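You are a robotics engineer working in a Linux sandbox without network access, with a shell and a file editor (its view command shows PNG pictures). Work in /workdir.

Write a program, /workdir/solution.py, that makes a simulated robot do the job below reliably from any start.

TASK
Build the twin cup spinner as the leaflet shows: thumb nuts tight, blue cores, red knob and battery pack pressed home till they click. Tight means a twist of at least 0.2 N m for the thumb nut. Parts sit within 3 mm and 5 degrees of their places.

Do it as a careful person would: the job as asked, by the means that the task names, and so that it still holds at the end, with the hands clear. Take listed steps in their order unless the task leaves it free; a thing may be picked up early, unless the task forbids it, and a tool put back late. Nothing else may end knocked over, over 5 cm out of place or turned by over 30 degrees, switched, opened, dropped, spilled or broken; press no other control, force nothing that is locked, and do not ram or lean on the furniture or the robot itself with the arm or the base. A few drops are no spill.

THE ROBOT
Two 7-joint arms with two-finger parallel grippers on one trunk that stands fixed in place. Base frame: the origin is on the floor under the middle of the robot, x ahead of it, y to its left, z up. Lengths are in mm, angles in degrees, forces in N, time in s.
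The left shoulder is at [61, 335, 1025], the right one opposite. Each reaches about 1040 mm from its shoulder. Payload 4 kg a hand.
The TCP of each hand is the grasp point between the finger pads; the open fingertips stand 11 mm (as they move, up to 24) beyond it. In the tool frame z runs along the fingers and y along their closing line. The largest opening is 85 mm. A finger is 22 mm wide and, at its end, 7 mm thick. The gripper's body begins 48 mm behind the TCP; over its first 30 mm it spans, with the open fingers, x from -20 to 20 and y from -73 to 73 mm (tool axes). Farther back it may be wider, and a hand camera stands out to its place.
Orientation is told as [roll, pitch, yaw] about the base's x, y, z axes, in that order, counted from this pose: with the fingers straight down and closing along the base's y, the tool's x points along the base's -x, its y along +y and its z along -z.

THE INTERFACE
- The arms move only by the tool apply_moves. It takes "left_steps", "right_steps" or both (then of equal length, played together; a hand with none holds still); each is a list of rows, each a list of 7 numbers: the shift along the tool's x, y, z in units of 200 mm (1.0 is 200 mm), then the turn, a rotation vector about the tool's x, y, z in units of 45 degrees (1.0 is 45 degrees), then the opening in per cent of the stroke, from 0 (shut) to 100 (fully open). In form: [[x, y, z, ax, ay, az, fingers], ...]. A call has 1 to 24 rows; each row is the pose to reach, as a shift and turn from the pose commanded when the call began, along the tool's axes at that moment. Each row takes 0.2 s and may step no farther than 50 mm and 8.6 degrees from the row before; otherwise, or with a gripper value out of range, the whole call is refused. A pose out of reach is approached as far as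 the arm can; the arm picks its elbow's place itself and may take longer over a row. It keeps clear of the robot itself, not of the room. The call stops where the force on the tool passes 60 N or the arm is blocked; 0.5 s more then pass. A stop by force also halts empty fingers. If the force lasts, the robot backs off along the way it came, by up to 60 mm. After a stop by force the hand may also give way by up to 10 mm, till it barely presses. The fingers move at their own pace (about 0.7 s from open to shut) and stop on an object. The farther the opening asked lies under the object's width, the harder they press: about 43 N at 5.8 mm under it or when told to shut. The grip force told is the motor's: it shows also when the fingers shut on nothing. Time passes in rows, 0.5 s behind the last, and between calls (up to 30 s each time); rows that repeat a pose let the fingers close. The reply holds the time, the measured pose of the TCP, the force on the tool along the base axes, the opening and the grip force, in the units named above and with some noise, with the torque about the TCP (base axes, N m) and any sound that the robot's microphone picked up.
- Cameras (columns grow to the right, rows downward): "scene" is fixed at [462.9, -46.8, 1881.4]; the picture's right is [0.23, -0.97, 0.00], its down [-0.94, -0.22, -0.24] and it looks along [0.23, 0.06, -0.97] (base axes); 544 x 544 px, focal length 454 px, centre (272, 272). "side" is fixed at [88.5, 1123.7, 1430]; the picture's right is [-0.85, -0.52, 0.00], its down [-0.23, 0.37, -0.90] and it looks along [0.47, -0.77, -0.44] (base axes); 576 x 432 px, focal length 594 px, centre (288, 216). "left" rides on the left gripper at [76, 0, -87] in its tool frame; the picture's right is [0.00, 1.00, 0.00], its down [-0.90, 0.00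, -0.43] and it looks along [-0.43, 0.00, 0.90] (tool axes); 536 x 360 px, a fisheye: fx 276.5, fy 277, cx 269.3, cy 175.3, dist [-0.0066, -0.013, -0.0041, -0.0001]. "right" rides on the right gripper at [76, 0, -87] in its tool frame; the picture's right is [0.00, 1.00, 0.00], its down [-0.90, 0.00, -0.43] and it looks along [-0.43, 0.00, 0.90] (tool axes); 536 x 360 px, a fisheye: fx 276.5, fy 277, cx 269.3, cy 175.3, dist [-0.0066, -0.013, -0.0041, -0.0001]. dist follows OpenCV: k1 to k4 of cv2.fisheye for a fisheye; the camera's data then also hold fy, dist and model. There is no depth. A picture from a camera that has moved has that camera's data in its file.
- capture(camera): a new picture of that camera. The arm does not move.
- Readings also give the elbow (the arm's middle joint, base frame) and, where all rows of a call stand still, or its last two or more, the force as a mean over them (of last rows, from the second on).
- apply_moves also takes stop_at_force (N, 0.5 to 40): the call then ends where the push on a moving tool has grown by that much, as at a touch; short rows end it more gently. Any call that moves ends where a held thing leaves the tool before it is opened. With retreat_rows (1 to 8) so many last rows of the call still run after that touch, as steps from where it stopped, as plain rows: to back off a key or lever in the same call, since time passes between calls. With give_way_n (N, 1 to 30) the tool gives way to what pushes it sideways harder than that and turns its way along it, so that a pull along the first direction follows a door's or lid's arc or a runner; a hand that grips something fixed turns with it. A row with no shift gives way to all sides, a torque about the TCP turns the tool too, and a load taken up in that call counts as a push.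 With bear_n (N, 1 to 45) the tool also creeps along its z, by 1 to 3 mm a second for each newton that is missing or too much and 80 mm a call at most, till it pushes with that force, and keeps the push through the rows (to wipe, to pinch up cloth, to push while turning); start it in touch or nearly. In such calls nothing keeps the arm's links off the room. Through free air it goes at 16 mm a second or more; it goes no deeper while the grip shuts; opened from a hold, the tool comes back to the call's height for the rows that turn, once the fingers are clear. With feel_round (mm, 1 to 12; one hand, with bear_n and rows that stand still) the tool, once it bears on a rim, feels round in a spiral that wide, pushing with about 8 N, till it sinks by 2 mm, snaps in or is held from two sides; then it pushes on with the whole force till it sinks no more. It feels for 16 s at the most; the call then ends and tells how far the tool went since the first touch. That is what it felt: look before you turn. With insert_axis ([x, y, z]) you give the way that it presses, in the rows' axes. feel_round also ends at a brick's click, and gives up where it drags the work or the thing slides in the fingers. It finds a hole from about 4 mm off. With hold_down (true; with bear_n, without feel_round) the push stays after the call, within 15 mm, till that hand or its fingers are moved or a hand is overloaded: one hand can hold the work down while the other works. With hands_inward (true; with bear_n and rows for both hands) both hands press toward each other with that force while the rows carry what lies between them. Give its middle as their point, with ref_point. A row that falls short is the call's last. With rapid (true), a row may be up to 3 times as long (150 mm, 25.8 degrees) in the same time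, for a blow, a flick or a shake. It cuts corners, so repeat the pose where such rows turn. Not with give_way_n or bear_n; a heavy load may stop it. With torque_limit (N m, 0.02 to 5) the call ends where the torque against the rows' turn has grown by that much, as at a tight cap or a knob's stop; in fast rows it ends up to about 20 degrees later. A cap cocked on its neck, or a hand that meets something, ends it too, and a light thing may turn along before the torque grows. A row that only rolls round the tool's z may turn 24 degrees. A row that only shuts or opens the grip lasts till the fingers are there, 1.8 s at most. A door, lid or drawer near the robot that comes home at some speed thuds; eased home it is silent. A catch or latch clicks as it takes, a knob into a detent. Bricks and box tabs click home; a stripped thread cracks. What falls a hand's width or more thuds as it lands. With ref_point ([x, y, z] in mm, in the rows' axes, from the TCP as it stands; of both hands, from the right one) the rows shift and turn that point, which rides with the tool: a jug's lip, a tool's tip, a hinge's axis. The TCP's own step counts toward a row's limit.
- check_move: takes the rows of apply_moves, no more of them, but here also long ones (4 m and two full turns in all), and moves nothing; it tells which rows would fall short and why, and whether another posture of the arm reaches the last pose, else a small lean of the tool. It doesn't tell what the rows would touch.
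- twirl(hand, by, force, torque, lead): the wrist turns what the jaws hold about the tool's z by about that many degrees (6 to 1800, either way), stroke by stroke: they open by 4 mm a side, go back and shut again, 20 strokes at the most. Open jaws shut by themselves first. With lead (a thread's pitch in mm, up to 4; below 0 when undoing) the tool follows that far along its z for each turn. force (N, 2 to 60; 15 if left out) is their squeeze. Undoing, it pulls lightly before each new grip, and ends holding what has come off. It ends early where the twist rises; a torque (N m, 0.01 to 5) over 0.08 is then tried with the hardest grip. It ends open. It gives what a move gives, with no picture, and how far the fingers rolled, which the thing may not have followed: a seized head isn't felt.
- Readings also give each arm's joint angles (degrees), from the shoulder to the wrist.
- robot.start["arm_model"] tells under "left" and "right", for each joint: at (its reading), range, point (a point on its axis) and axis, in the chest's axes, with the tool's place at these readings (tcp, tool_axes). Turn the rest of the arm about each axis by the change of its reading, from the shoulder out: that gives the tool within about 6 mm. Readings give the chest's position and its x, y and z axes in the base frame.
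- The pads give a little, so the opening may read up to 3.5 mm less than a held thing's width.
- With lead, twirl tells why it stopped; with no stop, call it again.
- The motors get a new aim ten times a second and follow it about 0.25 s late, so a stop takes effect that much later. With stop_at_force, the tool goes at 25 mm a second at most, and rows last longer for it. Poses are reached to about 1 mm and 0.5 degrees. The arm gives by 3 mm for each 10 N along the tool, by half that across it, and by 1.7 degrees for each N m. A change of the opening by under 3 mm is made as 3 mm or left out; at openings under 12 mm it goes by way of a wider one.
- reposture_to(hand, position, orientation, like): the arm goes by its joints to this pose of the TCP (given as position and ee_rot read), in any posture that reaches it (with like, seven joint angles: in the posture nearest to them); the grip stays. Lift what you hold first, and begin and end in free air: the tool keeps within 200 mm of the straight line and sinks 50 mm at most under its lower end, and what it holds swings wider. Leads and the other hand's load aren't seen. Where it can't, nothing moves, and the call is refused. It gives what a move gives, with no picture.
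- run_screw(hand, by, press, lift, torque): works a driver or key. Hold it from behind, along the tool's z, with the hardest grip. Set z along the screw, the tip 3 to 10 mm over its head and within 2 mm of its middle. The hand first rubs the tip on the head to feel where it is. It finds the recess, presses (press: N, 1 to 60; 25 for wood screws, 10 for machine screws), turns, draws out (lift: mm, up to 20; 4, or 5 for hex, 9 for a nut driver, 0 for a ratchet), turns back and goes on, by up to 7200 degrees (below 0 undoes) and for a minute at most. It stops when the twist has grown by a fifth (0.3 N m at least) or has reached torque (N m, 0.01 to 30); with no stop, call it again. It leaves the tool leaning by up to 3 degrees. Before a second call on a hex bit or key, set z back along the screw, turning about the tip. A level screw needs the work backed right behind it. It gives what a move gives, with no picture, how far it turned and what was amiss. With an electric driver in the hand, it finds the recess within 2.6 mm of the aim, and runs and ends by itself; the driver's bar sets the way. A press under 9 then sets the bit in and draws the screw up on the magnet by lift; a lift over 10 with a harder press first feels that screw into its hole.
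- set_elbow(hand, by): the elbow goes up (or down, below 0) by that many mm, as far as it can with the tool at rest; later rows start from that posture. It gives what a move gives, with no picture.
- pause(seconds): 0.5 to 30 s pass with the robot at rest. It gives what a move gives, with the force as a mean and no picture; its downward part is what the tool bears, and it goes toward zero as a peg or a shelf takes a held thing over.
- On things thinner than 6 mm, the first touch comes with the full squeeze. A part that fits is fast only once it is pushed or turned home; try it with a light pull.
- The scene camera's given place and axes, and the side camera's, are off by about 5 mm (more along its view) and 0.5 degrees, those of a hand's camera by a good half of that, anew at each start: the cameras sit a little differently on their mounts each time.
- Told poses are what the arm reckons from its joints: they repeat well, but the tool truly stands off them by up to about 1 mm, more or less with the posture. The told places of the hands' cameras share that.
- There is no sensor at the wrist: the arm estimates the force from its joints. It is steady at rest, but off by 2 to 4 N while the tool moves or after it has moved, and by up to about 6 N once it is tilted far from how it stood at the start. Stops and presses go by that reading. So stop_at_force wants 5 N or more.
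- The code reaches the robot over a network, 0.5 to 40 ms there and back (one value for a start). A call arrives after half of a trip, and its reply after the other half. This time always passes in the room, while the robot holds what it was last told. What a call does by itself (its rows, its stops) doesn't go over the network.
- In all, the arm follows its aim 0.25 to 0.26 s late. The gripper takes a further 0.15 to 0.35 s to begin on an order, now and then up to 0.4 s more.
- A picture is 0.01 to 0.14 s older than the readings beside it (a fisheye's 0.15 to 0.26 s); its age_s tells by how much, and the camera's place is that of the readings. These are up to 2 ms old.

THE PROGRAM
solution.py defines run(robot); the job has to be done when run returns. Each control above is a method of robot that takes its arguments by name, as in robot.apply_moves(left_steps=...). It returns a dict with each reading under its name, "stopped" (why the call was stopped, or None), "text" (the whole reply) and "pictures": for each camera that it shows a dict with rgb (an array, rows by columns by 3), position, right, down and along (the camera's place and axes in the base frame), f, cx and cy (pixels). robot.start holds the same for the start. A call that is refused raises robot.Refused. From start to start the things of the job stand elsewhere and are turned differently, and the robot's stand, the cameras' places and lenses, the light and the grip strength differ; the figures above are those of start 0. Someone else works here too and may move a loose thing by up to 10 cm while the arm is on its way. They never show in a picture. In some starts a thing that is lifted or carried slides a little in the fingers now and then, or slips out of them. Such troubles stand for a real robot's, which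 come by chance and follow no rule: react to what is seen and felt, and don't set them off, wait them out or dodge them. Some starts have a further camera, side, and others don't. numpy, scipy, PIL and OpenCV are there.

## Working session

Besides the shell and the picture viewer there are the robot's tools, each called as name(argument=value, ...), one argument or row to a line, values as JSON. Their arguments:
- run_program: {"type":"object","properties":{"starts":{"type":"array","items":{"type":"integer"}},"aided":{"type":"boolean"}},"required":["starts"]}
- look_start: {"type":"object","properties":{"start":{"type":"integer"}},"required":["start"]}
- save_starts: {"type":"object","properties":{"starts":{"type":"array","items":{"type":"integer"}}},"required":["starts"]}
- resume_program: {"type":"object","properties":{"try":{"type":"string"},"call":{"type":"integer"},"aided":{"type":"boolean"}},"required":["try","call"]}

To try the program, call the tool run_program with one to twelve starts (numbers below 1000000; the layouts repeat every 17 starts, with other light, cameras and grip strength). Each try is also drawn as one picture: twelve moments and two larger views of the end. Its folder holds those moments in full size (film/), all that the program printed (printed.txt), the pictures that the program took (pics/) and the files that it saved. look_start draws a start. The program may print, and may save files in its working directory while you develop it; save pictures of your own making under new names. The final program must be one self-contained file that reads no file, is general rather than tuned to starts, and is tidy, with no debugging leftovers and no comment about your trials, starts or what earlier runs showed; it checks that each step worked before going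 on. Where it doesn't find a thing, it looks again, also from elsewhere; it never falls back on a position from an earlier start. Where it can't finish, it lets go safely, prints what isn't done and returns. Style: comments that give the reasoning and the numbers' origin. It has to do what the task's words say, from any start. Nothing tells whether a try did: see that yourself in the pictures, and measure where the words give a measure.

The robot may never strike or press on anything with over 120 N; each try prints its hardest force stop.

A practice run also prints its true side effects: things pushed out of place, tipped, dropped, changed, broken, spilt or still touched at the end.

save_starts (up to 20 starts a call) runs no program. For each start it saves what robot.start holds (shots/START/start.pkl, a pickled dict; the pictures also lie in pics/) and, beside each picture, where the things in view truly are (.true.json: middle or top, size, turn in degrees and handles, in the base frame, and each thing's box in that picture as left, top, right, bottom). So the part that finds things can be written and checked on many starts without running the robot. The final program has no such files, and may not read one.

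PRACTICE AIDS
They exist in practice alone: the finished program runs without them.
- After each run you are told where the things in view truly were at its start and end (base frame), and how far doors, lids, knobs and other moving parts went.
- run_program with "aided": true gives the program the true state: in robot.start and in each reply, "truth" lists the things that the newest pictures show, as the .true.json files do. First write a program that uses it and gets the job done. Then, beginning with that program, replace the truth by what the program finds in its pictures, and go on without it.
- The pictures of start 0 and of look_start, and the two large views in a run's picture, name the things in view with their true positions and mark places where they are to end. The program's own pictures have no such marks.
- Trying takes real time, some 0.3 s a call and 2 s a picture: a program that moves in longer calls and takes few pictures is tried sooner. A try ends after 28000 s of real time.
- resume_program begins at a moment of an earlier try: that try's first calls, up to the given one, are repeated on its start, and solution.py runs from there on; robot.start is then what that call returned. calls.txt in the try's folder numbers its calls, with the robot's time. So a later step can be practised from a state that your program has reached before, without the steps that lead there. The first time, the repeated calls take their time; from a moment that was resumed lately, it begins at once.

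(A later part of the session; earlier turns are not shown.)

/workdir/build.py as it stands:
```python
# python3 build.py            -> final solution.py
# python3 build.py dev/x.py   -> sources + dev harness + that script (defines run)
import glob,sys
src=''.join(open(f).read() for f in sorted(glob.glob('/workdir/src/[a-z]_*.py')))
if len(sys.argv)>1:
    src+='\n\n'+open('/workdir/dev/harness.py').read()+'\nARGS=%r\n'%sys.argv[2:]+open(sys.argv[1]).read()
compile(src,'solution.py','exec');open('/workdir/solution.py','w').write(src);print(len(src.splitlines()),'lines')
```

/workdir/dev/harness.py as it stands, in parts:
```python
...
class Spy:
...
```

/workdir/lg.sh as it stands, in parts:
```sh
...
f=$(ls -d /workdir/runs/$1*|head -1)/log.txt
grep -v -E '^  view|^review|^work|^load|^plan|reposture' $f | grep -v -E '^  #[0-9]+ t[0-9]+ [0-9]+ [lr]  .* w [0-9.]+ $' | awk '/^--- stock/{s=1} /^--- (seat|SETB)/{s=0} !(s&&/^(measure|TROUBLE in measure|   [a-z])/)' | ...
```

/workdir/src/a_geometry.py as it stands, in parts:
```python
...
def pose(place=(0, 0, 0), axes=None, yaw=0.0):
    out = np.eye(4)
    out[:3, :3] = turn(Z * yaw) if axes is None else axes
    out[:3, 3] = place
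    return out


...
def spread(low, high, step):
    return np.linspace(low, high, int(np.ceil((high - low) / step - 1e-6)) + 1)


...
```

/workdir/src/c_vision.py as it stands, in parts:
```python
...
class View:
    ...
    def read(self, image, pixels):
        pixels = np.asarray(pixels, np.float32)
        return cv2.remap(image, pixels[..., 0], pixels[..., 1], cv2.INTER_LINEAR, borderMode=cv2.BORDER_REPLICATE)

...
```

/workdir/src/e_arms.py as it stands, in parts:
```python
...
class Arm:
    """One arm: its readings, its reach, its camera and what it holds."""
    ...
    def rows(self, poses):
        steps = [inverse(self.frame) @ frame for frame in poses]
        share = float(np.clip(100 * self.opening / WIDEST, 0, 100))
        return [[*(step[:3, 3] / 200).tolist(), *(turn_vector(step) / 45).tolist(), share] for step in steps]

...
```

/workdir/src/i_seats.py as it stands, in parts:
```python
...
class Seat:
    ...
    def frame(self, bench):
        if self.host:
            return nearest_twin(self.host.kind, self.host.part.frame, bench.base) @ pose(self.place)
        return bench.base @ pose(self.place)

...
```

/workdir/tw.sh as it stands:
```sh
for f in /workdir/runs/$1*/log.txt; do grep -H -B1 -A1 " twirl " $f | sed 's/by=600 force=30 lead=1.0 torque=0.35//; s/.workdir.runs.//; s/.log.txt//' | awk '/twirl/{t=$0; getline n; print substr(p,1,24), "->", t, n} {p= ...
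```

run_program(
  starts=[27,28,29],
)

```text
start 27: the program ran to its end; ended at 2261 s after 896 calls; force stops 0; side effects: none; picture: runs/036_start27/film.png
truly, at the start (base frame, mm): spinner base middle [725.0, 134.0, 790.0], turned -84.0 degrees; pink drip pan middle [649.0, 525.0, 757.0], turned -86.0 degrees; bearing block middle [763.0, -80.0, 778.0], turned -90.0 degrees; clamp bar middle [763.0, -180.0, 762.0], turned -90.0 degrees; white arbor middle [808.0, 470.0, 771.0], turned -115.0 degrees; yellow gear middle [628.0, -87.0, 796.0], turned 93.0 degrees; pink drip pan middle [658.0, 395.0, 757.0], turned -86.0 degrees; bearing block middle [763.0, -130.0, 778.0], turned -90.0 degrees; clamp bar middle [763.0, -227.0, 762.0], turned -90.0 degrees; white arbor middle [863.0, 474.0, 771.0], turned -113.0 degrees; yellow gear middle [628.0, -152.0, 796.0], turned 93.0 degrees; spinner motor middle [585.0, -283.0, 791.0], turned 57.0 degrees; gear guard middle [765.0, -285.0, 801.0], turned -90.0 degrees; blue cup core middle [729.0, 525.0, 792.0], turned 178.0 degrees; blue cup core middle [737.0, 405.0, 792.0], turned 176.0 degrees; thumb nut middle [544.0, 594.0, 747.0], turned -41.0 degrees
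truly, at the end (base frame, mm): spinner base middle [602.0, 124.0, 790.0], turned -90.0 degrees; pink drip pan middle [558.0, 228.0, 765.0], turned -90.0 degrees; bearing block middle [602.0, 79.0, 786.0], turned -90.0 degrees; clamp bar middle [603.0, 160.0, 820.0], turned -90.0 degrees; white arbor middle [558.0, 147.0, 808.0], turned -1.0 degrees; yellow gear middle [647.0, 49.0, 807.0], turned -4.0 degrees; pink drip pan middle [649.0, 228.0, 765.0], turned -90.0 degrees; bearing block middle [602.0, 160.0, 786.0], turned -90.0 degrees; clamp bar middle [602.0, 79.0, 820.0], turned -90.0 degrees; white arbor middle [647.0, 147.0, 808.0], turned 0.0 degrees; yellow gear middle [557.0, 49.0, 807.0], turned -180.0 degrees; spinner motor middle [602.0, 24.0, 799.0], turned -90.0 degrees; gear guard middle [602.0, 49.0, 809.0], turned -91.0 degrees; blue cup core middle [559.0, 248.0, 808.0], turned 2.0 degrees; blue cup core middle [647.0, 248.0, 808.0], turned 179.0 degrees; thumb nut middle [526.0, 160.0, 831.0], turned -125.0 degrees
Setback: the fingers closed on 0 mm, which is not the nut
Setback: a nut won't come tight
Setback: an arm fell short of a pose
Setback: a nut won't come tight
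The spinner is built.

start 28: the program ran to its end; ended at 2042 s after 882 calls; force stops 0; side effects: none; picture: runs/036_start28/film.png
truly, at the start (base frame, mm): spinner base middle [700.0, -22.0, 790.0], turned -93.0 degrees; pink drip pan middle [663.0, 404.0, 757.0], turned -91.0 degrees; bearing block middle [763.0, -230.0, 778.0], turned -90.0 degrees; clamp bar middle [763.0, -330.0, 762.0], turned -90.0 degrees; white arbor middle [817.0, 336.0, 771.0], turned -114.0 degrees; yellow gear middle [628.0, -237.0, 796.0], turned 93.0 degrees; pink drip pan middle [660.0, 274.0, 757.0], turned -91.0 degrees; bearing block middle [763.0, -280.0, 778.0], turned -90.0 degrees; clamp bar middle [763.0, -377.0, 762.0], turned -90.0 degrees; white arbor middle [872.0, 335.0, 771.0], turned -112.0 degrees; yellow gear middle [628.0, -302.0, 796.0], turned 93.0 degrees; spinner motor middle [592.0, -464.0, 791.0], turned 126.0 degrees; gear guard middle [765.0, -435.0, 801.0], turned -90.0 degrees; blue cup core middle [743.0, 398.0, 792.0], turned 120.0 degrees; blue cup core middle [740.0, 278.0, 792.0], turned 117.0 degrees; thumb nut middle [733.0, 212.0, 755.0], turned 58.0 degrees
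truly, at the end (base frame, mm): spinner base middle [602.0, 15.0, 790.0], turned -91.0 degrees; pink drip pan middle [560.0, 119.0, 765.0], turned -91.0 degrees; bearing block middle [603.0, 50.0, 786.0], turned -91.0 degrees; clamp bar middle [603.0, 49.0, 820.0], turned -91.0 degrees; white arbor middle [558.0, 38.0, 808.0], turned -1.0 degrees; yellow gear middle [645.0, -61.0, 807.0], turned -179.0 degrees; pink drip pan middle [650.0, 117.0, 765.0], turned -91.0 degrees; bearing block middle [602.0, -31.0, 786.0], turned -91.0 degrees; clamp bar middle [601.0, -30.0, 820.0], turned -92.0 degrees; white arbor middle [648.0, 36.0, 808.0], turned -1.0 degrees; yellow gear middle [556.0, -59.0, 807.0], turned 178.0 degrees; spinner motor middle [601.0, -85.0, 799.0], turned -91.0 degrees; gear guard middle [601.0, -61.0, 809.0], turned -91.0 degrees; blue cup core middle [561.0, 140.0, 808.0], turned 176.0 degrees; blue cup core middle [650.0, 138.0, 808.0], turned 171.0 degrees; thumb nut middle [677.0, -32.0, 831.0], turned -45.0 degrees
Setback: a move was stopped: stopped in row 4 (right hand): the held thing left the tool; the commanded pose is now the measured one
Setback: a nut won't come tight
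Setback: a nut won't come tight
Setback: a move was stopped: stopped in row 4 (right hand): the held thing left the tool; the commanded pose is now the measured one
The spinner is built.

start 29: the program ran to its end; ended at 1680 s after 820 calls; force stops 0; side effects: none; picture: runs/036_start29/film.png
truly, at the start (base frame, mm): spinner base middle [724.0, -13.0, 790.0], turned -176.0 degrees; pink drip pan middle [615.0, 376.0, 757.0], turned -84.0 degrees; bearing block middle [767.0, -215.0, 778.0], turned -87.0 degrees; clamp bar middle [772.0, -315.0, 762.0], turned -87.0 degrees; white arbor middle [777.0, 329.0, 771.0], turned -103.0 degrees; yellow gear middle [633.0, -229.0, 796.0], turned 98.0 degrees; pink drip pan middle [630.0, 247.0, 757.0], turned -84.0 degrees; bearing block middle [770.0, -265.0, 778.0], turned -87.0 degrees; clamp bar middle [774.0, -362.0, 762.0], turned -87.0 degrees; white arbor middle [831.0, 335.0, 771.0], turned -103.0 degrees; yellow gear middle [636.0, -294.0, 796.0], turned 98.0 degrees; spinner motor middle [622.0, -402.0, 791.0], turned 129.0 degrees; gear guard middle [779.0, -420.0, 801.0], turned -87.0 degrees; blue cup core middle [695.0, 380.0, 792.0], turned 124.0 degrees; blue cup core middle [709.0, 261.0, 792.0], turned 123.0 degrees; thumb nut middle [548.0, 393.0, 755.0], turned -84.0 degrees
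truly, at the end (base frame, mm): spinner base middle [600.0, -8.0, 790.0], turned -90.0 degrees; pink drip pan middle [555.0, 96.0, 765.0], turned -89.0 degrees; bearing block middle [600.0, 27.0, 786.0], turned -90.0 degrees; clamp bar middle [599.0, 27.0, 820.0], turned -90.0 degrees; white arbor middle [555.0, 15.0, 808.0], turned 0.0 degrees; yellow gear middle [645.0, -82.0, 807.0], turned -178.0 degrees; pink drip pan middle [645.0, 96.0, 765.0], turned -90.0 degrees; bearing block middle [600.0, -53.0, 786.0], turned -89.0 degrees; clamp bar middle [600.0, -52.0, 820.0], turned -90.0 degrees; white arbor middle [645.0, 15.0, 808.0], turned 0.0 degrees; yellow gear middle [556.0, -83.0, 807.0], turned 180.0 degrees; spinner motor middle [600.0, -107.0, 799.0], turned -90.0 degrees; gear guard middle [601.0, -83.0, 809.0], turned -90.0 degrees; blue cup core middle [555.0, 116.0, 808.0], turned 1.0 degrees; blue cup core middle [645.0, 117.0, 808.0], turned 179.0 degrees; thumb nut middle [524.0, 27.0, 831.0], turned -150.0 degrees
Setback: row 1 steps farther than a row can; nothing moved
Setback: row 1 steps farther than a row can; nothing moved
Setback: the battery is not where it was seen
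The spinner is built.
```

```bash
cd /workdir; for s in 27 28 29; do echo == $s; grep -c set_elbow runs/036_start$s/log.txt; grep -n -E "SETBACK|leant|REFUSED" runs/036_start$s/log.txt | cut -c1-250; done; sh tw.sh 036 | cut -c1-220
```

```text
== 27
6
457:--- SETBACK the fingers closed on 0 mm, which is not the nut @ build fit_part fetch take
718:--- SETBACK a nut won't come tight @ build tighten
875:--- SETBACK an arm fell short of a pose @ build tighten let_go move drive
987:--- SETBACK a nut won't come tight @ build tighten
== 28
1
393:--- SETBACK a move was stopped: stopped in row 4 (right hand): the held thing left the tool; the commanded pose is now the measured one @ build fit_part fetch lift move drive
604:--- SETBACK a nut won't come tight @ build tighten
773:--- SETBACK a nut won't come tight @ build tighten
1435:--- SETBACK a move was stopped: stopped in row 4 (right hand): the held thing left the tool; the commanded pose is now the measured one @ build fit_part travel rise move drive
== 29
0
703:REFUSED apply_moves row 1 steps farther than a row can; nothing moved
704:--- SETBACK row 1 steps farther than a row can; nothing moved @ build tighten spin_down drive play call call _answer
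772:REFUSED apply_moves row 1 steps farther than a row can; nothing moved
773:--- SETBACK row 1 steps farther than a row can; nothing moved @ build tighten spin_down drive play call call _answer
1349:--- SETBACK the battery is not where it was seen @ build fit_part fetch take review doubt
036_start27- #324 t594 -> #325 t659 twirl l 678.2 157.6 850.2 | -0.5 -0.2 44.5 F -0.7 0.8 -0.1 w 39.2 J 6.0 57.2 -24.4 54.6 21.4 71.5 108.8 >> ['fingers rolled: 600.0', 'strokes: 8']
036_start27- #334 t674 -> #335 t727 twirl l 678.3 159.1 851.6 | -0.3 0.3 56.6 F -1.1 1.5 0.0 w 38.8 J 5.9 57.3 -24.2 54.0 20.9 72.1 97.3 >> ['fingers rolled: 600.0', 'strokes: 6']
036_start27- #344 t742 -> #345 t777 twirl l 678.3 158.9 852.2 | -0.2 -0.5 125.4 F -0.7 -0.9 -1.2 w 38.4 J 11.5 55.9 -10.4 53.6 9.6 71.5 34.1 TORQUE >> ['fingers rolled: 402.0', 'strokes: 4']
036_start27- #388 t896 -> #389 t951 twirl l 526.1 159.0 850.9 | -0.1 -0.2 110.5 F -0.7 -0.5 0.0 w 39.2 J 13.1 37.9 -11.2 92.0 9.2 51.1 41.7 >> ['fingers rolled: 600.0', 'strokes: 7']
036_start27- #398 t964 -> #399 t1018 twirl l 525.8 160.1 852.2 | 0.2 -0.6 55.7 F -0.8 -0.3 -0.8 w 38.8 J 1.5 41.2 -31.0 91.6 25.4 54.4 83.0 >> ['fingers rolled: 600.0', 'strokes: 5']
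036_start27- #408 t1033 -> #409 t1097 twirl l 526.3 160.3 851.9 | 0.3 -0.3 48.6 F -1.6 0.1 -1.4 w 38.8 J -1.0 42.6 -35.2 91.2 28.6 55.7 87.8 >> ['fingers rolled: 600.0', 'strokes: 7']
036_start27- #453 t1163 -> #454 t1176 twirl l 525.9 160.2 852.3 | 0.0 0.1 -84.6 F -0.8 0.4 -1.7 w 38.4 J 25.5 36.9 8.8 92.7 -6.7 50.9 -109.6 TORQUE >> ['fingers rolled: 21.0', 'strokes: 2']
036_start27- #496 t1298 -> #497 t1345 twirl l 676.4 79.9 850.7 | 0.0 0.0 38.5 F -1.3 -0.2 -0.4 w 39.2 J 15.0 61.0 -21.6 45.0 19.3 76.6 111.0 >> ['fingers rolled: 600.0', 'strokes: 5']
036_start27- #506 t1360 -> #507 t1421 twirl l 677.4 79.8 850.9 | 0.4 0.0 -44.1 F -1.0 1.2 0.9 w 38.8 J 5.0 83.8 -104.3 44.1 96.4 104.4 175.1 >> ['fingers rolled: 492.0', 'strokes: 6']
036_start27- #551 t1493 -> #552 t1552 twirl l 677.8 78.3 851.7 | -0.2 -0.4 91.6 F -0.6 1.0 -0.3 w 38.4 J 17.4 60.4 -15.0 44.5 13.8 76.4 60.2 >> ['fingers rolled: 555.0', 'strokes: 7']
036_start27- #561 t1566 -> #562 t1626 twirl l 677.5 77.9 852.0 | -0.3 -0.3 89.3 F -1.0 0.5 -0.5 w 38.4 J 17.3 60.2 -15.3 44.9 14.1 76.0 62.3 >> ['fingers rolled: 555.0', 'strokes: 7']
036_start27- #571 t1640 -> #572 t1702 twirl l 677.5 78.7 851.5 | -0.2 0.2 87.2 F -2.6 1.5 -0.1 w 38.4 J 16.7 60.3 -16.0 45.0 14.1 75.9 64.5 >> ['fingers rolled: 555.0', 'strokes: 7']
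036_start27- #615 t1769 -> #616 t1781 twirl l 677.9 79.2 851.1 | -0.1 0.4 -67.8 F -2.4 -0.4 -0.9 w 38.4 J 26.5 59.8 13.3 44.7 -11.5 76.8 -129.1 TORQUE >> ['fingers rolled: 1.0', 'strokes: 2']
036_start27- #658 t1900 -> #659 t1920 twirl l 525.5 80.8 851.1 | 0.0 0.0 49.4 F -3.1 0.4 -1.5 w 39.6 J 30.2 40.4 3.6 85.5 -2.9 54.2 104.9 TORQUE >> ['fingers rolled: 272.0', 'strokes: 3']
036_start28- #318 t578 -> #319 t633 twirl l 678.7 47.3 851.4 | -0.2 0.0 36.2 F 0.0 2.5 0.9 w 38.8 J 18.7 63.4 -20.2 39.0 18.2 79.5 112.4 >> ['fingers rolled: 600.0', 'strokes: 7']
036_start28- #328 t648 -> #329 t692 twirl l 679.1 48.1 851.6 | -0.1 -0.1 56.1 F 1.0 1.9 1.4 w 38.8 J 19.2 63.3 -18.5 38.8 16.9 79.6 93.0 >> ['fingers rolled: 600.0', 'strokes: 4']
036_start28- #338 t707 -> #339 t768 twirl l 678.6 47.6 852.0 | -0.1 -0.7 79.6 F -1.7 2.8 0.3 w 38.4 J 20.5 63.1 -15.0 38.4 14.2 79.8 70.3 >> ['fingers rolled: 556.0', 'strokes: 6']
036_start28- #378 t827 -> #379 t862 twirl l 678.8 47.9 851.6 | -0.1 -0.1 131.2 F 0.2 2.5 1.1 w 38.4 J 22.4 62.4 -7.1 38.8 6.5 79.1 21.8 TORQUE >> ['fingers rolled: 323.0', 'strokes: 4']
036_start28- #422 t982 -> #423 t1036 twirl l 527.5 51.8 850.6 | 0.1 -0.3 13.7 F -2.0 0.7 0.6 w 38.8 J 11.1 48.0 -36.6 80.9 30.8 61.1 112.7 >> ['fingers rolled: 600.0', 'strokes: 7']
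036_start28- #432 t1052 -> #433 t1114 twirl l 527.0 51.3 852.7 | 0.0 0.3 78.6 F 1.1 0.2 0.3 w 38.4 J 17.2 44.8 -24.1 81.0 19.5 58.3 56.1 >> ['fingers rolled: 556.0', 'strokes: 6']
036_start28- #442 t1128 -> #443 t1180 twirl l 526.7 51.6 852.2 | 0.1 -0.1 47.3 F -0.9 0.8 0.2 w 38.4 J 13.1 46.9 -32.7 80.7 27.1 60.4 81.7 >> ['fingers rolled: 600.0', 'strokes: 5']
036_start28- #482 t1241 -> #483 t1253 twirl l 526.7 51.6 851.8 | 0.0 -0.4 -78.5 F -0.3 1.0 0.7 w 38.8 J 39.1 42.3 15.0 82.6 -12.5 56.5 -122.5 TORQUE >> ['fingers rolled: 1.0', 'strokes: 2']
036_start28- #527 t1382 -> #528 t1400 twirl r 676.3 -31.6 852.0 | 0.2 0.1 175.2 F -0.1 -0.1 -1.1 w 38.8 J 21.6 64.0 -15.8 36.4 14.6 80.8 -35.8 TORQUE >> ['fingers rolled: 215.0', 'strokes: 3']
036_start28- #571 t1519 -> #572 t1540 twirl l 525.5 -28.1 851.9 | -0.3 -0.2 53.7 F 0.4 2.5 1.6 w 39.6 J 39.1 47.2 3.0 71.2 -2.3 61.3 90.3 TORQUE >> ['fingers rolled: 275.0', 'strokes: 3']
036_start29- #280 t528 -> #281 t547 twirl l 675.7 27.6 852.8 | 0.1 0.0 109.8 F 1.9 0.7 1.3 w 38.4 J 30.3 63.4 15.8 36.5 -14.3 81.3 49.3 TORQUE >> ['fingers rolled: 239.0', 'strokes: 3']
036_start29- #323 t666 -> #324 t685 twirl l 523.6 27.3 851.3 | 0.1 -0.3 42.9 F 1.3 0.6 -1.0 w 39.2 J 30.0 43.7 -5.7 79.1 5.0 57.5 100.3 TORQUE >> ['fingers rolled: 272.0', 'strokes: 3']
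036_start29- #368 t816 -> #369 t836 twirl r 676.0 -52.0 852.1 | -0.4 -0.1 135.7 F -1.3 2.1 -0.3 w 39.2 J 19.3 61.8 -15.7 41.4 13.9 77.7 -74.1 TORQUE >> ['fingers rolled: 240.0', 'strokes: 3']
036_start29- #487 t1076 -> #488 t1096 twirl r 523.8 -52.9 851.2 | 0.1 0.0 100.2 F -1.0 1.9 -1.9 w 39.2 J 46.1 43.7 27.1 83.1 -21.6 58.6 -93.9 TORQUE >> ['fingers rolled: 272.0', 'strokes: 3']
```

```bash
cd /workdir && sed -n 500,730p runs/036_start27/log.txt | grep -v -E '^  view|^plan' | sed 's/stopped in row/row/; s/ (right hand)//; s/ (left hand)//; s/; the commanded pose is now the measured one//; s/  */ /g' | cut -c1-190
```

```text
TROUBLE in measure the nut is not seen in its place
TROUBLE in measure the nut is not seen in its place
TROUBLE in measure the nut is not seen in its place
survey 1s base [602.56 124.42 756.51] y-90.1 t0.1 
 core [738.86 376.34 791.27] y-86.3 t0.0 
 core [731.02 496.22 791.09] y-86.2 t0.0 
 guard [ 770.54 -372.45 740.55] y89.7 t0.0 
 motor [ 594.4 -268.29 748.37] y57.4 t0.0 
 gear [628.31 -74.22 795.86] y-89.4 t0.0 
 gear [ 628.26 -139.5 795.77] y-90.2 t0.0 
 battery [ 571.33 -204.52 748.55] y-89.9 t0.0 
 knob [ 544.39 -148.05 748.24] y-15.0 t0.0 
 nut [768.27 356.26 747.85] y63.4 t0.0 
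 nut [563.42 350.8 741.73] y24.6 t16.0 
 nut [542.93 594.97 739.93] y110.3 t0.0 
 nut [591.12 451.8 748.04] y-91.6 t0.0
=== STATE stock283 call 283 t 450 real 951
--- seat 8 nut
 #284 t475 4 r 470.1 -390.1 1094.9 | -0.5 8.7 -180.0 F 0.3 -1.1 -1.7 w 84.8 
 #285 t476 3 r 442.1 -399.5 1175.1 | 0.2 -0.3 -180.0 F 0.0 -1.3 -1.8 w 84.8 
 #286 t479 9 l 591.6 450.9 877.2 | 0.1 -0.3 178.3 F -1.3 -1.4 -0.7 w 85.2 
review nut [591.01 451.21 748.1 ] y-91.5 t0.0 moved [ 0.59 -0.1 0.07] [-0. 0. 0.] 0.77/77 0.1s
 #288 t480 6 l 591.9 450.9 812.9 | -0.1 0.4 178.3 F -1.2 -0.3 -0.3 w 38.8 
review nut [591.32 451.07 748.07] y-91.6 t0.0 moved [ 0.14 0.31 -0.03] [-0. 0. 0.] 0.78/89 0.0s
 #290 t482 6 l stop=10 591.3 451.1 778.3 | 0.0 0.0 178.6 F 0.1 1.3 0.6 w 38.8 
 #291 t484 1 l 591.2 451.1 778.2 | 0.0 0.0 178.6 F 0.1 1.3 0.6 w 26.0 
 #292 t485 4 l 590.8 451.1 793.0 | 0.0 0.0 178.6 F -0.1 0.4 -1.5 w 26.0 
 #293 t486 5 l 591.1 451.5 897.4 | 0.0 0.0 178.6 F -1.2 0.0 -0.9 w 26.0 
 #294 t489 8 l 679.0 160.4 897.5 | 0.2 0.1 150.1 F -1.7 0.5 -1.1 w 26.0 
 #295 t491 2 l 677.8 158.7 886.9 | 0.2 0.1 150.1 F -1.4 0.7 -0.4 w 26.0 
work [602.45 123.99 755.85] y-90.1 t0.0 moved [ 0.44 -0.11 -0.66] [-0.1 0.05 0.02] 0.80/842 0.4s
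load nut moved (tool axes) [-0.03 -0.04 -0.05] [-0.01 -0.08 0. ] 0.75/65 0.1s
sight nut left 32.81 [ 0.65 -0.36 0. ] [ 0.02 -0.17 0. ]
 #297 t493 2 l 678.1 159.7 878.2 | -0.3 0.1 150.1 F -1.6 0.6 0.4 w 26.0 
work [602.42 124.47 755.98] y-90.0 t0.1 moved [-0.49 -0.04 0.13] [-0.01 -0.03 0.01] 0.81/836 0.3s
load nut moved (tool axes) [ 0.01 0.01 -0. ] [-0.01 0.01 0. ] 0.79/65 0.1s
sight nut left 24.02 [-0.15 -0.3 0. ] [ 0.03 0.36 -0. ]
 #299 t494 2 l 678.9 158.8 873.0 | 0.2 0.1 150.1 F -1.7 0.4 0.2 w 26.0 
 #300 t496 10 l stop=8 678.7 159.1 860.6 | 0.2 0.4 150.1 F -0.9 0.0 7.0 w 26.0 
work [602.62 124.2 755.9 ] y-90.0 t0.1 moved [ 0.27 0.21 -0.08] [-0.03 -0.04 0.05] 0.79/813 0.4s
load nut moved (tool axes) [0.15 0.03 0.11] [ 0.01 0.03 -0. ] 0.77/65 0.1s
measure nut left 6.44 [0.19 0.38 0. ] [-0.07 0.02 0. ] 0.76/64
sight nut left 6.44 [0.19 0.38 0. ] [-0.07 0.02 0. ]
 #302 t499 1 l 678.7 159.1 860.6 | 0.2 0.4 150.2 F -1.3 0.6 0.6 w 32.8 
 #303 t500 4 l 678.1 159.3 890.2 | 0.2 -0.1 150.2 F -0.9 0.7 -0.3 w 32.8 
 #304 t501 2 l 678.8 159.5 895.8 | 0.2 0.4 150.2 F -1.2 0.9 -0.6 w 32.8 
 #305 t503 3 l 678.7 159.3 895.4 | 0.2 0.4 150.2 F -1.2 0.8 -0.6 w 85.2 
work [602.42 124.06 755.87] y-89.9 t0.1 moved [ 0.14 -0.2 -0.03] [ 0.01 -0.03 0.07] 0.80/1098 0.5s
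measure nut left 6.21 [0.02 0.2 0. ] [-0.05 0.02 0. ] 0.77/89
--- seat 8 nut
 #307 t509 21 l 678.6 159.8 892.5 | 0.1 -0.1 -56.2 F -1.4 0.5 -1.1 w 39.6 
 #308 t510 3 l 678.3 158.7 875.6 | 0.0 0.2 -55.8 F -0.6 0.7 0.8 w 39.6 
work [602.16 124.53 755.32] y-89.8 t0.1 moved [-0.47 -0.26 -0.55] [0.09 0.19 0.11] 0.82/1125 0.4s
measure nut left 6.25 [0.03 0.25 0. ] [ 0.03 -0.01 -0. ] 0.78/91
 #310 t512 4 l stop=10 678.3 159.8 857.1 | 0.1 -0.2 -55.8 F -0.4 0.0 0.1 w 39.6 
 #311 t518 14 l 678.4 159.0 856.5 | -0.3 0.0 23.9 F -1.9 -3.6 3.1 w 25.6 
 #312 t523 14 l 678.3 159.5 856.5 | 0.1 -0.1 -55.6 F -0.5 0.1 -0.6 w 34.8 
 #313 t529 14 l 678.1 158.9 855.5 | -0.2 -0.1 23.6 F -1.6 -2.6 2.3 w 25.2 
 #314 t534 14 l 678.7 159.6 855.3 | 0.3 -0.1 -55.7 F -2.2 0.0 0.2 w 34.4 
 #315 t540 14 l 679.8 159.5 854.6 | -0.3 -0.1 24.0 F 0.1 -1.8 -0.6 w 25.2 
 #316 t546 14 l 678.2 159.2 854.2 | 0.3 -0.2 -55.7 F -1.8 0.6 -0.6 w 34.4 
 #317 t552 14 l 679.4 159.3 854.4 | -0.3 -0.3 23.8 F 1.8 -2.2 0.2 w 25.2 
 #318 t559 14 l 679.1 160.7 853.7 | 0.2 0.0 -56.1 F -0.3 1.8 -0.5 w 34.8 
 #319 t564 14 l 679.7 159.6 853.1 | -0.3 -0.2 23.8 F -2.1 -3.3 0.8 w 25.2 
 #320 t570 14 l 679.0 160.2 853.2 | 0.2 0.0 -55.9 F -1.0 1.0 -0.1 w 34.8 
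 #321 t576 14 l 678.7 159.1 852.0 | -0.3 -0.1 23.5 F -2.2 -3.3 0.0 w 25.2 
 #322 t582 14 l 678.7 159.6 852.3 | 0.2 0.1 -55.9 F -0.4 1.7 0.3 w 34.4 
 #323 t588 14 l 679.0 159.3 851.5 | -0.3 -0.1 23.7 F -2.9 -2.4 1.9 w 25.2 
 #324 t594 14 l 679.1 160.5 851.9 | 0.2 -0.2 -55.5 F 0.1 0.2 -0.2 w 34.4 
 #325 t659 twirl l by=600 force=30 lead=1.0 torque=0.35 678.2 157.6 850.2 | -0.5 -0.2 44.5 F -0.7 0.8 -0.1 w 39.2 J 6.0 57.2 -24.4 54.6 21.4 71.5 108.8 
 >> ['fingers rolled: 600.0', 'strokes: 8']
 #326 t659 1 l 678.2 157.6 850.1 | -0.4 -0.2 44.5 F -0.7 0.9 -0.2 w 39.2 
 #327 t661 4 l 677.6 157.6 886.0 | -0.5 -0.2 44.5 F -1.0 0.1 -2.1 w 39.2 
 #328 t662 3 l 677.8 157.6 889.6 | -0.4 -0.2 44.5 F -0.6 -0.4 -1.5 w 84.8 
work [602.01 124.06 755.65] y-90.0 t0.1 moved [ 0.47 -0.15 0.32] [-0.1 -0.13 -0.21] 0.79/1128 0.5s
measure nut left 0.03 [0.27 0.27 0. ] [-0.02 0.04 -0. ] 0.80/90
 #330 t668 24 l 677.9 157.9 889.1 | -0.1 -0.1 -132.3 F -1.1 0.2 -0.3 w 40.0 
 #331 t671 11 l 678.7 159.7 890.5 | 0.2 0.2 -56.1 F -0.6 0.0 -0.6 w 40.0 
 #332 t672 3 l 678.6 158.7 868.8 | -0.2 -0.1 -56.1 F -0.7 0.3 -0.2 w 40.0 
work [602.15 124.47 755.75] y-89.7 t0.1 moved [-0.41 0.14 0.1 ] [0.04 0.12 0.28] 0.82/1097 0.5s
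measure nut left 0.07 [0.2 0.29 0. ] [-0.01 0.01 0. ] 0.80/91
 #334 t674 3 l stop=10 678.0 159.2 851.6 | -0.2 -0.1 -55.6 F 0.5 1.1 0.0 w 40.0 
 #335 t727 twirl l by=600 force=30 lead=1.0 torque=0.35 678.3 159.1 851.6 | -0.3 0.3 56.6 F -1.1 1.5 0.0 w 38.8 J 5.9 57.3 -24.2 54.0 20.9 72.1 97.3 
 >> ['fingers rolled: 600.0', 'strokes: 6']
 #336 t728 1 l 678.3 159.1 851.6 | -0.3 0.3 56.6 F -1.2 1.6 0.0 w 38.8 
 #337 t730 4 l 678.7 159.0 886.3 | -0.3 0.4 56.6 F -1.5 0.7 -1.3 w 38.8 
 #338 t731 3 l 678.6 159.2 889.8 | -0.3 0.4 56.6 F -1.0 1.6 -0.9 w 85.2 
work [602.04 124. 755.86] y-90.0 t0.2 moved [ 0.47 -0.11 0.11] [-0.04 -0.21 -0.28] 0.78/1102 0.4s
measure nut left 0.00 [0.34 0.24 0. ] [ 0.03 0.03 -0. ] 0.79/89
 #340 t736 24 l 678.2 159.4 889.5 | 0.0 -0.1 -117.5 F -0.9 -1.2 0.5 w 39.2 
 #341 t739 9 l 678.6 158.3 890.3 | 0.3 0.0 -56.2 F -0.8 -0.1 0.1 w 39.2 
 #342 t740 3 l 678.2 158.6 868.5 | -0.1 0.0 -56.0 F -0.2 -0.1 0.0 w 39.2 
work [601.86 124.34 755.62] y-89.8 t0.1 moved [-0.34 -0.19 -0.24] [0.04 0.25 0.21] 0.82/1121 0.5s
measure nut left 0.05 [0.3 0.35 0. ] [-0.02 -0.05 0. ] 0.80/91
 #344 t742 3 l stop=10 677.8 159.1 851.2 | -0.1 0.0 -56.0 F -0.1 0.7 0.0 w 39.2 
 #345 t777 twirl l by=600 force=30 lead=1.0 torque=0.35 678.3 158.9 852.2 | -0.2 -0.5 125.4 F -0.7 -0.9 -1.2 w 38.4 J 11.5 55.9 -10.4 53.6 9.6 71.5 34.1 the twist at the wrist rose to the to
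 >> ['fingers rolled: 402.0', 'strokes: 4']
 #346 t778 1 l 678.3 158.9 852.2 | -0.2 -0.5 125.4 F -0.7 -0.9 -1.2 w 38.4 
 #347 t779 4 l 678.3 158.0 888.2 | -0.2 -0.4 125.4 F -0.2 -0.8 -0.2 w 38.4 
 #348 t781 3 l 678.6 158.8 889.4 | -0.2 -0.5 125.4 F -0.3 -0.2 0.0 w 85.2 
work [602.38 124.21 755.47] y-90.0 t0.2 moved [ 0.13 0.52 -0.15] [-0.05 -0.27 -0.18] 0.76/1154 0.4s
measure nut left -0.01 [0.37 0.16 0. ] [-0.06 0.06 -0. ] 0.73/89
=== STATE 8 call 349 t 781 real 1709
--- seat 9 nut
 #350 t790 12 l 542.2 594.6 877.8 | -0.2 0.1 160.5 F -0.7 1.8 -0.4 w 85.2 
review nut [543.83 593.75 739.98] y110.3 t0.0 moved [-1.46 -0.42 0.05] [ 0. -0. -0.] 0.68/77 0.4s
 #352 t792 7 l 543.1 593.1 804.6 | 0.2 -0.1 160.4 F -0.1 0.3 0.5 w 38.8 
review nut [543.29 593.81 740.03] y110.3 t0.0 moved [0.24 0.48 0.05] [ 0. -0. 0.] 0.73/88 0.1s
 #354 t794 6 l stop=10 544.2 593.9 769.0 | 0.2 0.0 160.4 F -1.2 0.7 1.5 w 38.8 
 #355 t796 1 l 544.7 594.6 769.0 | -0.1 0.1 160.1 F -1.1 0.8 1.7 w 25.6 
 #356 t797 4 l 543.8 594.4 784.5 | -0.1 0.1 160.1 F -1.4 2.1 -0.6 w 25.6 
 #357 t798 5 l 544.3 594.7 896.6 | -0.1 0.0 160.1 F 0.3 0.1 -0.5 w 25.6 
 #358 t801 11 l 526.2 158.8 896.6 | 0.0 0.3 109.9 F -2.0 0.9 -1.1 w 25.6 
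 #359 t802 2 l 526.9 159.1 884.5 | 0.2 0.1 110.1 F -1.2 1.2 -0.1 w 25.6 
work [602.21 124.19 755.29] y-90.0 t0.1 moved [ 0.02 -0.17 -0.17] [ 0.05 0.04 -0.03] 0.75/1087 0.4s
load nut moved (tool axes) [ 0.16 -0.07 0.08] [-0.01 -0.15 0. ] 0.76/64 0.1s
sight nut left 32.02 [ 0.52 -0.07 0. ] [ 0.22 0.01 -0. ]
 #361 t804 2 l 527.3 158.8 876.7 | 0.1 0.1 110.0 F -1.2 0.3 0.4 w 25.6 
work [602.33 124.44 755.51] y-90.1 t0.1 moved [-0.25 0.12 0.22] [ 0.02 0. -0.07] 0.75/1049 0.5s
load nut moved (tool axes) [-0.01 -0.03 -0.01] [ 0.01 0.01 -0. ] 0.77/64 0.1s
sight nut left 24.04 [ 0.18 -0.66 0. ] [ 0.16 -0.07 0. ]
 #363 t805 2 l 526.5 159.5 871.6 | -0.2 0.5 110.1 F -1.0 -0.1 0.2 w 25.6 
 #364 t808 10 l stop=8 526.7 158.5 859.9 | 0.1 0.1 110.0 F -0.9 -0.2 1.1 w 25.6 row 10: FORCE; 
work [602.27 124.41 755.71] y-90.0 t0.1 moved [ 0.03 -0.06 0.2 ] [-0. 0.01 0.06] 0.74/986 0.5s
load nut moved (tool axes) [0.16 0.02 0.12] [ 0.01 0.02 -0. ] 0.73/64 0.1s
measure nut left 6.89 [-0.26 -0.35 0. ] [ 0.1 -0.09 -0. ] 0.72/64
sight nut left 6.89 [-0.26 -0.35 0. ] [ 0.1 -0.09 -0. ]
 #366 t809 1 l 526.7 158.5 859.9 | 0.1 0.1 110.0 F -1.7 -0.4 0.6 w 33.2 
 #367 t811 4 l 527.1 158.7 894.9 | 0.1 0.2 110.0 F -1.1 0.3 -0.9 w 33.5 
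 #368 t813 3 l 527.2 158.7 894.9 | 0.1 0.2 110.0 F -1.1 0.4 -0.9 w 84.8 
work [602.51 124.25 755.38] y-90.0 t0.2 moved [ 0.16 0.24 -0.32] [-0.01 -0.04 0.02] 0.76/1236 0.4s
measure nut left 6.21 [-0.2 -0.02 0. ] [ 0.05 -0.03 0. ] 0.73/90
--- seat 9 nut
 #370 t818 24 l 526.2 158.9 891.9 | -0.1 -0.2 -68.1 F -0.7 0.6 0.0 w 40.0 
 #371 t819 2 l 526.0 159.2 892.7 | -0.1 0.4 -60.7 F -0.1 1.5 0.4 w 40.0 
 #372 t820 3 l 526.6 159.9 874.4 | 0.2 -0.1 -60.7 F -0.6 1.5 0.9 w 40.0 
work [601.87 125.22 755.54] y-90.0 t0.1 moved [-0.96 -0.64 0.16] [-0.06 0.27 0.06] 0.78/945 0.5s
measure nut left 6.23 [ 0.01 -0.13 0. ] [ 0.01 0.02 -0. ] 0.75/91
 #374 t822 3 l stop=10 526.5 159.1 857.7 | 0.2 -0.1 -60.8 F -0.2 0.8 -0.2 w 40.0 
 #375 t828 14 l 526.9 159.5 857.2 | -0.3 -0.1 19.2 F 0.1 -0.4 1.7 w 26.0 
 #376 t833 14 l 525.9 159.0 857.1 | 0.1 -0.2 -60.8 F -2.0 0.8 -0.1 w 34.0 
 #377 t838 14 l 526.9 159.5 855.9 | 0.0 0.3 19.2 F -1.0 -1.2 -0.9 w 25.6 
 #378 t844 14 l 526.3 159.6 856.4 | -0.2 -0.3 -60.7 F -0.6 0.8 -0.5 w 34.8 
 #379 t849 14 l 526.0 159.3 855.7 | -0.3 -0.1 18.8 F -1.8 -2.6 0.9 w 25.2 
 #380 t854 14 l 525.9 160.2 856.4 | 0.0 -0.1 -60.5 F -1.2 0.9 -0.9 w 34.4 
 #381 t859 14 l 525.6 159.2 853.8 | -0.2 0.1 18.9 F -3.4 -2.8 -0.7 w 25.2 
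 #382 t864 14 l 526.2 160.6 855.3 | 0.2 -0.1 -60.5 F -1.1 0.1 -0.6 w 34.4 
 #383 t870 14 l 525.4 159.4 853.3 | -0.1 0.2 18.7 F -1.5 -2.6 -0.7 w 25.2 
 #384 t875 14 l 526.9 160.2 854.4 | 0.2 0.0 -60.5 F -1.0 0.7 -0.5 w 34.4 
 #385 t880 14 l 525.7 159.7 852.3 | -0.2 -0.2 19.0 F -2.0 -3.0 -1.0 w 25.2 
 #386 t885 14 l 526.0 160.2 854.2 | 0.1 -0.1 -60.6 F -2.1 0.1 -0.3 w 34.4 
 #387 t890 14 l 525.7 160.0 851.7 | -0.2 0.2 19.2 F -2.1 -3.2 -0.8 w 25.2 
 #388 t896 14 l 526.2 160.2 852.0 | 0.1 -0.1 -60.8 F -1.2 1.4 -0.8 w 34.4 
 #389 t951 twirl l by=600 force=30 lead=1.0 torque=0.35 526.1 159.0 850.9 | -0.1 -0.2 110.5 F -0.7 -0.5 0.0 w 39.2 J 13.1 37.9 -11.2 92.0 9.2 51.1 41.7 
 >> ['fingers rolled: 600.0', 'strokes: 7']
 #390 t952 1 l 526.1 159.0 850.9 | -0.1 -0.2 110.5 F -0.7 -0.5 -0.1 w 39.2 
 #391 t953 4 l 526.9 159.0 886.9 | -0.2 -0.2 110.5 F -1.7 0.3 -0.4 w 39.6 
 #392 t954 3 l 527.0 159.0 889.0 | -0.1 -0.2 110.5 F -1.7 0.3 -0.5 w 85.2 
work [601.96 124.68 755.29] y-90.1 t0.2 moved [ 0.54 0.08 -0.24] [ 0.06 -0.3 -0.14] 0.76/1210 0.5s
measure nut left 0.01 [ 0.14 -0.11 0. ] [-0.02 0.03 0. ] 0.69/89
 #394 t960 24 l 525.8 159.8 889.7 | 0.0 -0.3 -67.8 F -1.8 0.9 0.1 w 38.8 
 #395 t961 2 l 526.3 160.3 890.4 | 0.1 0.4 -60.7 F -0.9 0.6 -0.2 w 38.8 
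 #396 t962 3 l 525.5 160.0 867.7 | -0.1 -0.2 -60.7 F -1.3 0.8 -0.4 w 38.8 
work [601.16 125.91 755.33] y-90.1 t0.1 moved [-1.23 -0.8 0.04] [ 0.04 0.32 -0.01] 0.78/922 0.4s
measure nut left 0.04 [0.09 0.02 0. ] [-0.01 -0.01 0. ] 0.73/90
 #398 t964 3 l stop=10 525.3 160.8 851.0 | 0.2 0.1 -60.7 F -0.1 1.6 -0.2 w 38.8 
 #399 t1018 twirl l by=600 force=30 lead=1.0 torque=0.35 525.8 160.1 852.2 | 0.2 -0.6 55.7 F -0.8 -0.3 -0.8 w 38.8 J 1.5 41.2 -31.0 91.6 25.4 54.4 83.0 
 >> ['fingers rolled: 600.0', 'strokes: 5']
 #400 t1019 1 l 525.8 160.1 852.3 | 0.2 -0.6 55.7 F -0.9 -0.3 -0.8 w 38.8 
 #401 t1020 4 l 525.7 159.9 887.4 | 0.1 -0.6 55.7 F -0.7 0.0 -0.6 w 38.8 
 #402 t1022 3 l 525.7 159.9 889.8 | 0.1 -0.6 55.8 F -0.3 0.5 -0.5 w 85.2 
work [601.95 124.81 755.48] y-90.2 t0.1 moved [1.1 0.79 0.15] [-0.01 -0.2 -0.12] 0.76/1179 0.4s
measure nut left 0.02 [-0.03 0.07 0. ] [0.04 0.03 0. ] 0.77/89
 #404 t1028 24 l 525.7 160.5 889.1 | -0.1 0.0 -121.2 F -1.1 -0.3 -0.7 w 39.2 
 #405 t1030 9 l 525.9 159.9 890.8 | 0.3 0.0 -60.8 F -0.6 -0.9 -0.5 w 39.2 
 #406 t1031 3 l 526.1 160.0 868.3 | -0.2 -0.3 -60.4 F -1.3 0.3 -0.4 w 39.2 
work [601.29 125.52 755.67] y-90.2 t0.1 moved [-0.71 -0.67 0.2 ] [-0.01 0.15 0.07] 0.80/918 0.3s
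measure nut left 0.05 [0.05 0.12 0. ] [-0.04 -0.01 -0. ] 0.75/90
 #408 t1033 3 l stop=10 525.8 160.6 851.3 | 0.0 0.1 -60.9 F -1.3 0.6 0.0 w 39.2 
 #409 t1097 twirl l by=600 force=30 lead=1.0 torque=0.35 526.3 160.3 851.9 | 0.3 -0.3 48.6 F -1.6 0.1 -1.4 w 38.8 J -1.0 42.6 -35.2 91.2 28.6 55.7 87.8 
 >> ['fingers rolled: 600.0', 'strokes: 7']
 #410 t1098 1 l 526.3 160.3 851.9 | 0.3 -0.3 48.6 F -1.6 0.1 -1.4 w 38.8 
 #411 t1099 4 l 526.3 160.5 887.1 | 0.3 -0.3 48.6 F -0.9 0.4 -1.9 w 38.8 
 #412 t1101 3 l 525.9 160.3 889.0 | 0.3 -0.3 48.6 F -0.6 0.8 -1.8 w 84.8 
work [601.71 124.92 755.38] y-90.2 t0.0 moved [ 0.59 0.43 -0.29] [-0.01 -0.1 -0.09] 0.74/1207 0.4s
measure nut left 0.02 [-0.02 0.01 -0. ] [ 0.03 0.01 -0. ] 0.77/89
TROUBLE in tighten a nut won't come tight
--- SETBACK a nut won't come tight @ build tighten
 #415 t1107 18 l 441.3 401.1 1174.7 | 0.2 -0.1 -180.0 F -0.1 -0.4 -1.6 w 84.8 
 #416 t1108 reposture_to l 440.1 400.1 1174.5 | 0.1 -0.2 179.9 F 0.0 -0.1 -1.5 w 84.8 
 #417 t1109 reposture_to r 440.2 -399.8 1175.2 | -0.2 -0.1 -179.9 F -0.6 0.3 0.4 w 84.8 
--- stock
 #418 t1111 9 l 720.5 419.7 951.5 | 0.1 25.2 -179.9 F -1.8 -0.2 0.2 w 84.8 
 #420 t1114 5 l 719.5 240.4 950.0 | -0.3 25.1 179.8 F -0.5 0.1 -1.7 w 84.8 
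 #422 t1116 6 l 720.7 60.6 949.6 | -0.2 25.0 180.0 F -1.5 0.4 -0.2 w 84.8 
 #424 t1118 5 l 569.4 59.9 950.5 | 0.5 24.9 -180.0 F -2.2 -0.3 -0.7 w 84.8 
```

```bash
cd /workdir && sed -n '322,327p' runs/036_start27/calls.txt | cut -c1-200; ls dev; cat > dev/nut2.py <<'EOF'
def run(robot):
    spy=Spy(robot);a=Arm(spy,'left')
    def show(tag,r): print(tag,'yaw',r['left_ee_rot'][2],'z',r['left_position'][2],'T',r['left_wrist_torque'],'F',r['left_wrist_force'],'w',r['left_gripper_width'],'G',r['left_grasp_force'],'j7',r['left_joint angles'][6],r['stopped'] or '',r.get('heard') or '',file=out,flush=True)
    out=open('nut.txt','w')
    def go(poses,**k):
        r=a.read(spy.apply_moves(left_steps=a.rows(poses),**k));return r
    show('start',a.read(spy.pause(seconds=1)))
    for stroke in range(3):
        a.opening=0;show('shut',go([a.frame]));show('pause',a.read(spy.pause(seconds=1)))
        f0=a.frame
        for ang in range(20,281,20):
            show('roll %d'%ang,go([f0@pose(yaw=ang-10),f0@pose(yaw=ang),f0@pose(yaw=ang),f0@pose(yaw=ang)]))
        a.opening=35;show('open',go([a.frame]))
        show('back',go([a.frame@pose(yaw=-x) for x in spread(0,280,23.4)]))
EOF
python3 build.py dev/nut2.py
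```

```text
322 582.1 s apply_moves
323 588.1 s apply_moves
324 593.6 s apply_moves
325 658.7 s twirl
326 659.4 s apply_moves
327 660.7 s apply_moves
base.py
drop.py
elbow.py
harness.py
job.py
job_drop.py
nut.py
nut2.py
survey.py
tr.py
2526 lines
```

resume_program(
  try="036_start27",
  call=324,
)

```text
start 27: the program crashed; ended at 631 s after 25 calls; force stops 0; side effects: tt nut2 is still touched; picture: runs/037_start27/film.png
truly, at the start (base frame, mm): spinner base middle [725.0, 134.0, 790.0], turned -84.0 degrees; pink drip pan middle [649.0, 525.0, 757.0], turned -86.0 degrees; bearing block middle [763.0, -80.0, 778.0], turned -90.0 degrees; clamp bar middle [763.0, -180.0, 762.0], turned -90.0 degrees; white arbor middle [808.0, 470.0, 771.0], turned -115.0 degrees; yellow gear middle [628.0, -87.0, 796.0], turned 93.0 degrees; pink drip pan middle [658.0, 395.0, 757.0], turned -86.0 degrees; bearing block middle [763.0, -130.0, 778.0], turned -90.0 degrees; clamp bar middle [763.0, -227.0, 762.0], turned -90.0 degrees; white arbor middle [863.0, 474.0, 771.0], turned -113.0 degrees; yellow gear middle [628.0, -152.0, 796.0], turned 93.0 degrees; spinner motor middle [585.0, -283.0, 791.0], turned 57.0 degrees; gear guard middle [765.0, -285.0, 801.0], turned -90.0 degrees; blue cup core middle [729.0, 525.0, 792.0], turned 178.0 degrees; blue cup core middle [737.0, 405.0, 792.0], turned 176.0 degrees; thumb nut middle [544.0, 594.0, 747.0], turned -41.0 degrees
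truly, at the end (base frame, mm): spinner base middle [602.0, 125.0, 790.0], turned -90.0 degrees; pink drip pan middle [557.0, 228.0, 765.0], turned -89.0 degrees; bearing block middle [602.0, 80.0, 786.0], turned -89.0 degrees; clamp bar middle [602.0, 160.0, 820.0], turned -90.0 degrees; white arbor middle [557.0, 147.0, 808.0], turned 0.0 degrees; yellow gear middle [628.0, -87.0, 796.0], turned 99.0 degrees; pink drip pan middle [647.0, 229.0, 765.0], turned -90.0 degrees; bearing block middle [602.0, 160.0, 786.0], turned -90.0 degrees; clamp bar middle [601.0, 80.0, 820.0], turned -89.0 degrees; white arbor middle [646.0, 149.0, 808.0], turned 1.0 degrees; yellow gear middle [628.0, -152.0, 796.0], turned 98.0 degrees; spinner motor middle [585.0, -283.0, 791.0], turned 57.0 degrees; gear guard middle [771.0, -373.0, 793.0], turned -90.0 degrees; blue cup core middle [730.0, 525.0, 792.0], turned 3.0 degrees; blue cup core middle [737.0, 405.0, 792.0], turned 3.0 degrees; thumb nut middle [544.0, 594.0, 747.0], turned -41.0 degrees
Traceback (most recent call last):
  File "solution.py", line 2524, in run
    show('roll %d'%ang,go([f0@pose(yaw=ang-10),f0@pose(yaw=ang),f0@pose(yaw=ang),f0@pose(yaw=ang)]))
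                       ~~^^^^^^^^^^^^^^^^^^^^^^^^^^^^^^^^^^^^^^^^^^^^^^^^^^^^^^^^^^^^^^^^^^^^^^^^^^
  File "solution.py", line 2518, in go
    r=a.read(spy.apply_moves(left_steps=a.rows(poses),**k));return r
             ~~~~~~~~~~~~~~~^^^^^^^^^^^^^^^^^^^^^^^^^^^^^^
  File "solution.py", line 2433, in call
    try: o=getattr(s.r,name)(**k)
           ~~~~~~~~~~~~~~~~~^^^^^
Refused: row 1 steps farther than a row can; nothing moved
```

```bash
cd /workdir; cat runs/037_start27/nut.txt
```

```text
start yaw -55.8 z 851.9 T [0.04, -0.07, 0.0] F [0.2, 0.4, -0.1] w 34.4 G 0.1 j7 -114.6  
shut yaw -55.8 z 852.0 T [0.01, -0.01, -0.07] F [-2.6, 0.1, 0.4] w 26.0 G 31.1 j7 -114.6  
pause yaw -55.8 z 852.0 T [0.01, 0.0, -0.06] F [-2.6, 0.1, 0.4] w 26.0 G 30.3 j7 -114.6  
roll 20 yaw -75.9 z 851.9 T [0.05, 0.04, 0.12] F [-2.5, -1.6, -0.6] w 26.0 G 30.0 j7 -95.8  
roll 40 yaw -95.9 z 851.8 T [-0.03, 0.06, 0.1] F [-2.5, -1.9, -0.3] w 26.0 G 30.3 j7 -76.5  
roll 60 yaw -115.8 z 851.8 T [-0.06, -0.06, -0.01] F [-2.0, -2.4, 0.1] w 26.0 G 30.8 j7 -58.3  
roll 80 yaw -135.7 z 851.8 T [0.03, -0.06, -0.04] F [0.0, -2.8, -1.0] w 26.0 G 30.8 j7 -40.1  
roll 100 yaw -156.1 z 851.8 T [0.16, -0.01, 0.06] F [2.9, -4.0, -0.3] w 26.0 G 30.8 j7 -20.5  
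roll 120 yaw -175.6 z 851.7 T [-0.31, 0.0, 0.08] F [4.4, -2.8, 0.8] w 26.0 G 30.7 j7 -2.8  
roll 140 yaw 164.1 z 851.7 T [-0.22, -0.21, -0.02] F [3.2, -4.2, -1.0] w 26.0 G 31.3 j7 15.5  
roll 160 yaw 144.0 z 851.6 T [-0.33, -0.13, 0.02] F [5.7, -5.0, -1.9] w 26.0 G 30.9 j7 34.7  
roll 180 yaw 124.2 z 851.7 T [-0.24, -0.23, 0.07] F [3.4, -5.4, -2.3] w 25.2 G 30.9 j7 52.3  
roll 200 yaw 104.3 z 851.6 T [-0.24, -0.17, -0.05] F [3.0, -2.6, -0.9] w 25.2 G 30.8 j7 70.0  
roll 220 yaw 84.5 z 851.6 T [-0.23, -0.19, -0.02] F [3.9, -2.8, -3.5] w 25.2 G 31.3 j7 88.5  
roll 240 yaw 64.3 z 851.6 T [-0.23, -0.32, 0.07] F [3.7, -1.2, -3.4] w 25.2 G 30.5 j7 106.3  
roll 260 yaw 44.3 z 851.7 T [0.01, -0.24, 0.04] F [4.1, -1.9, -3.6] w 25.2 G 31.3 j7 124.2  
roll 280 yaw 24.3 z 851.8 T [0.1, -0.23, 0.14] F [5.4, -2.2, -3.5] w 25.2 G 30.9 j7 142.1  
open yaw 23.8 z 852.5 T [0.1, -0.07, 0.03] F [-1.1, -0.5, 0.4] w 35.2 G 0.1 j7 142.4  
back yaw -55.8 z 854.8 T [-0.04, -0.13, -0.03] F [-0.7, 0.8, -1.1] w 35.2 G 0.1 j7 -112.1  
shut yaw -55.8 z 855.7 T [-0.04, -0.56, -0.06] F [3.2, 2.0, -1.5] w 25.6 G 30.3 j7 -112.0  
pause yaw -55.8 z 855.7 T [-0.2, -0.43, -0.05] F [4.6, 2.6, -1.5] w 25.6 G 31.3 j7 -112.0  
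roll 20 yaw -75.3 z 855.6 T [-0.07, -0.12, 0.4] F [4.9, 2.6, -1.5] w 25.6 G 30.9 j7 -93.3  
roll 40 yaw -96.6 z 855.6 T [0.06, -0.27, 0.05] F [3.5, 0.6, -1.4] w 25.6 G 31.2 j7 -73.1  
roll 60 yaw -115.4 z 855.5 T [0.01, -0.34, 0.22] F [2.0, 0.1, 0.9] w 26.0 G 30.5 j7 -55.0  
```

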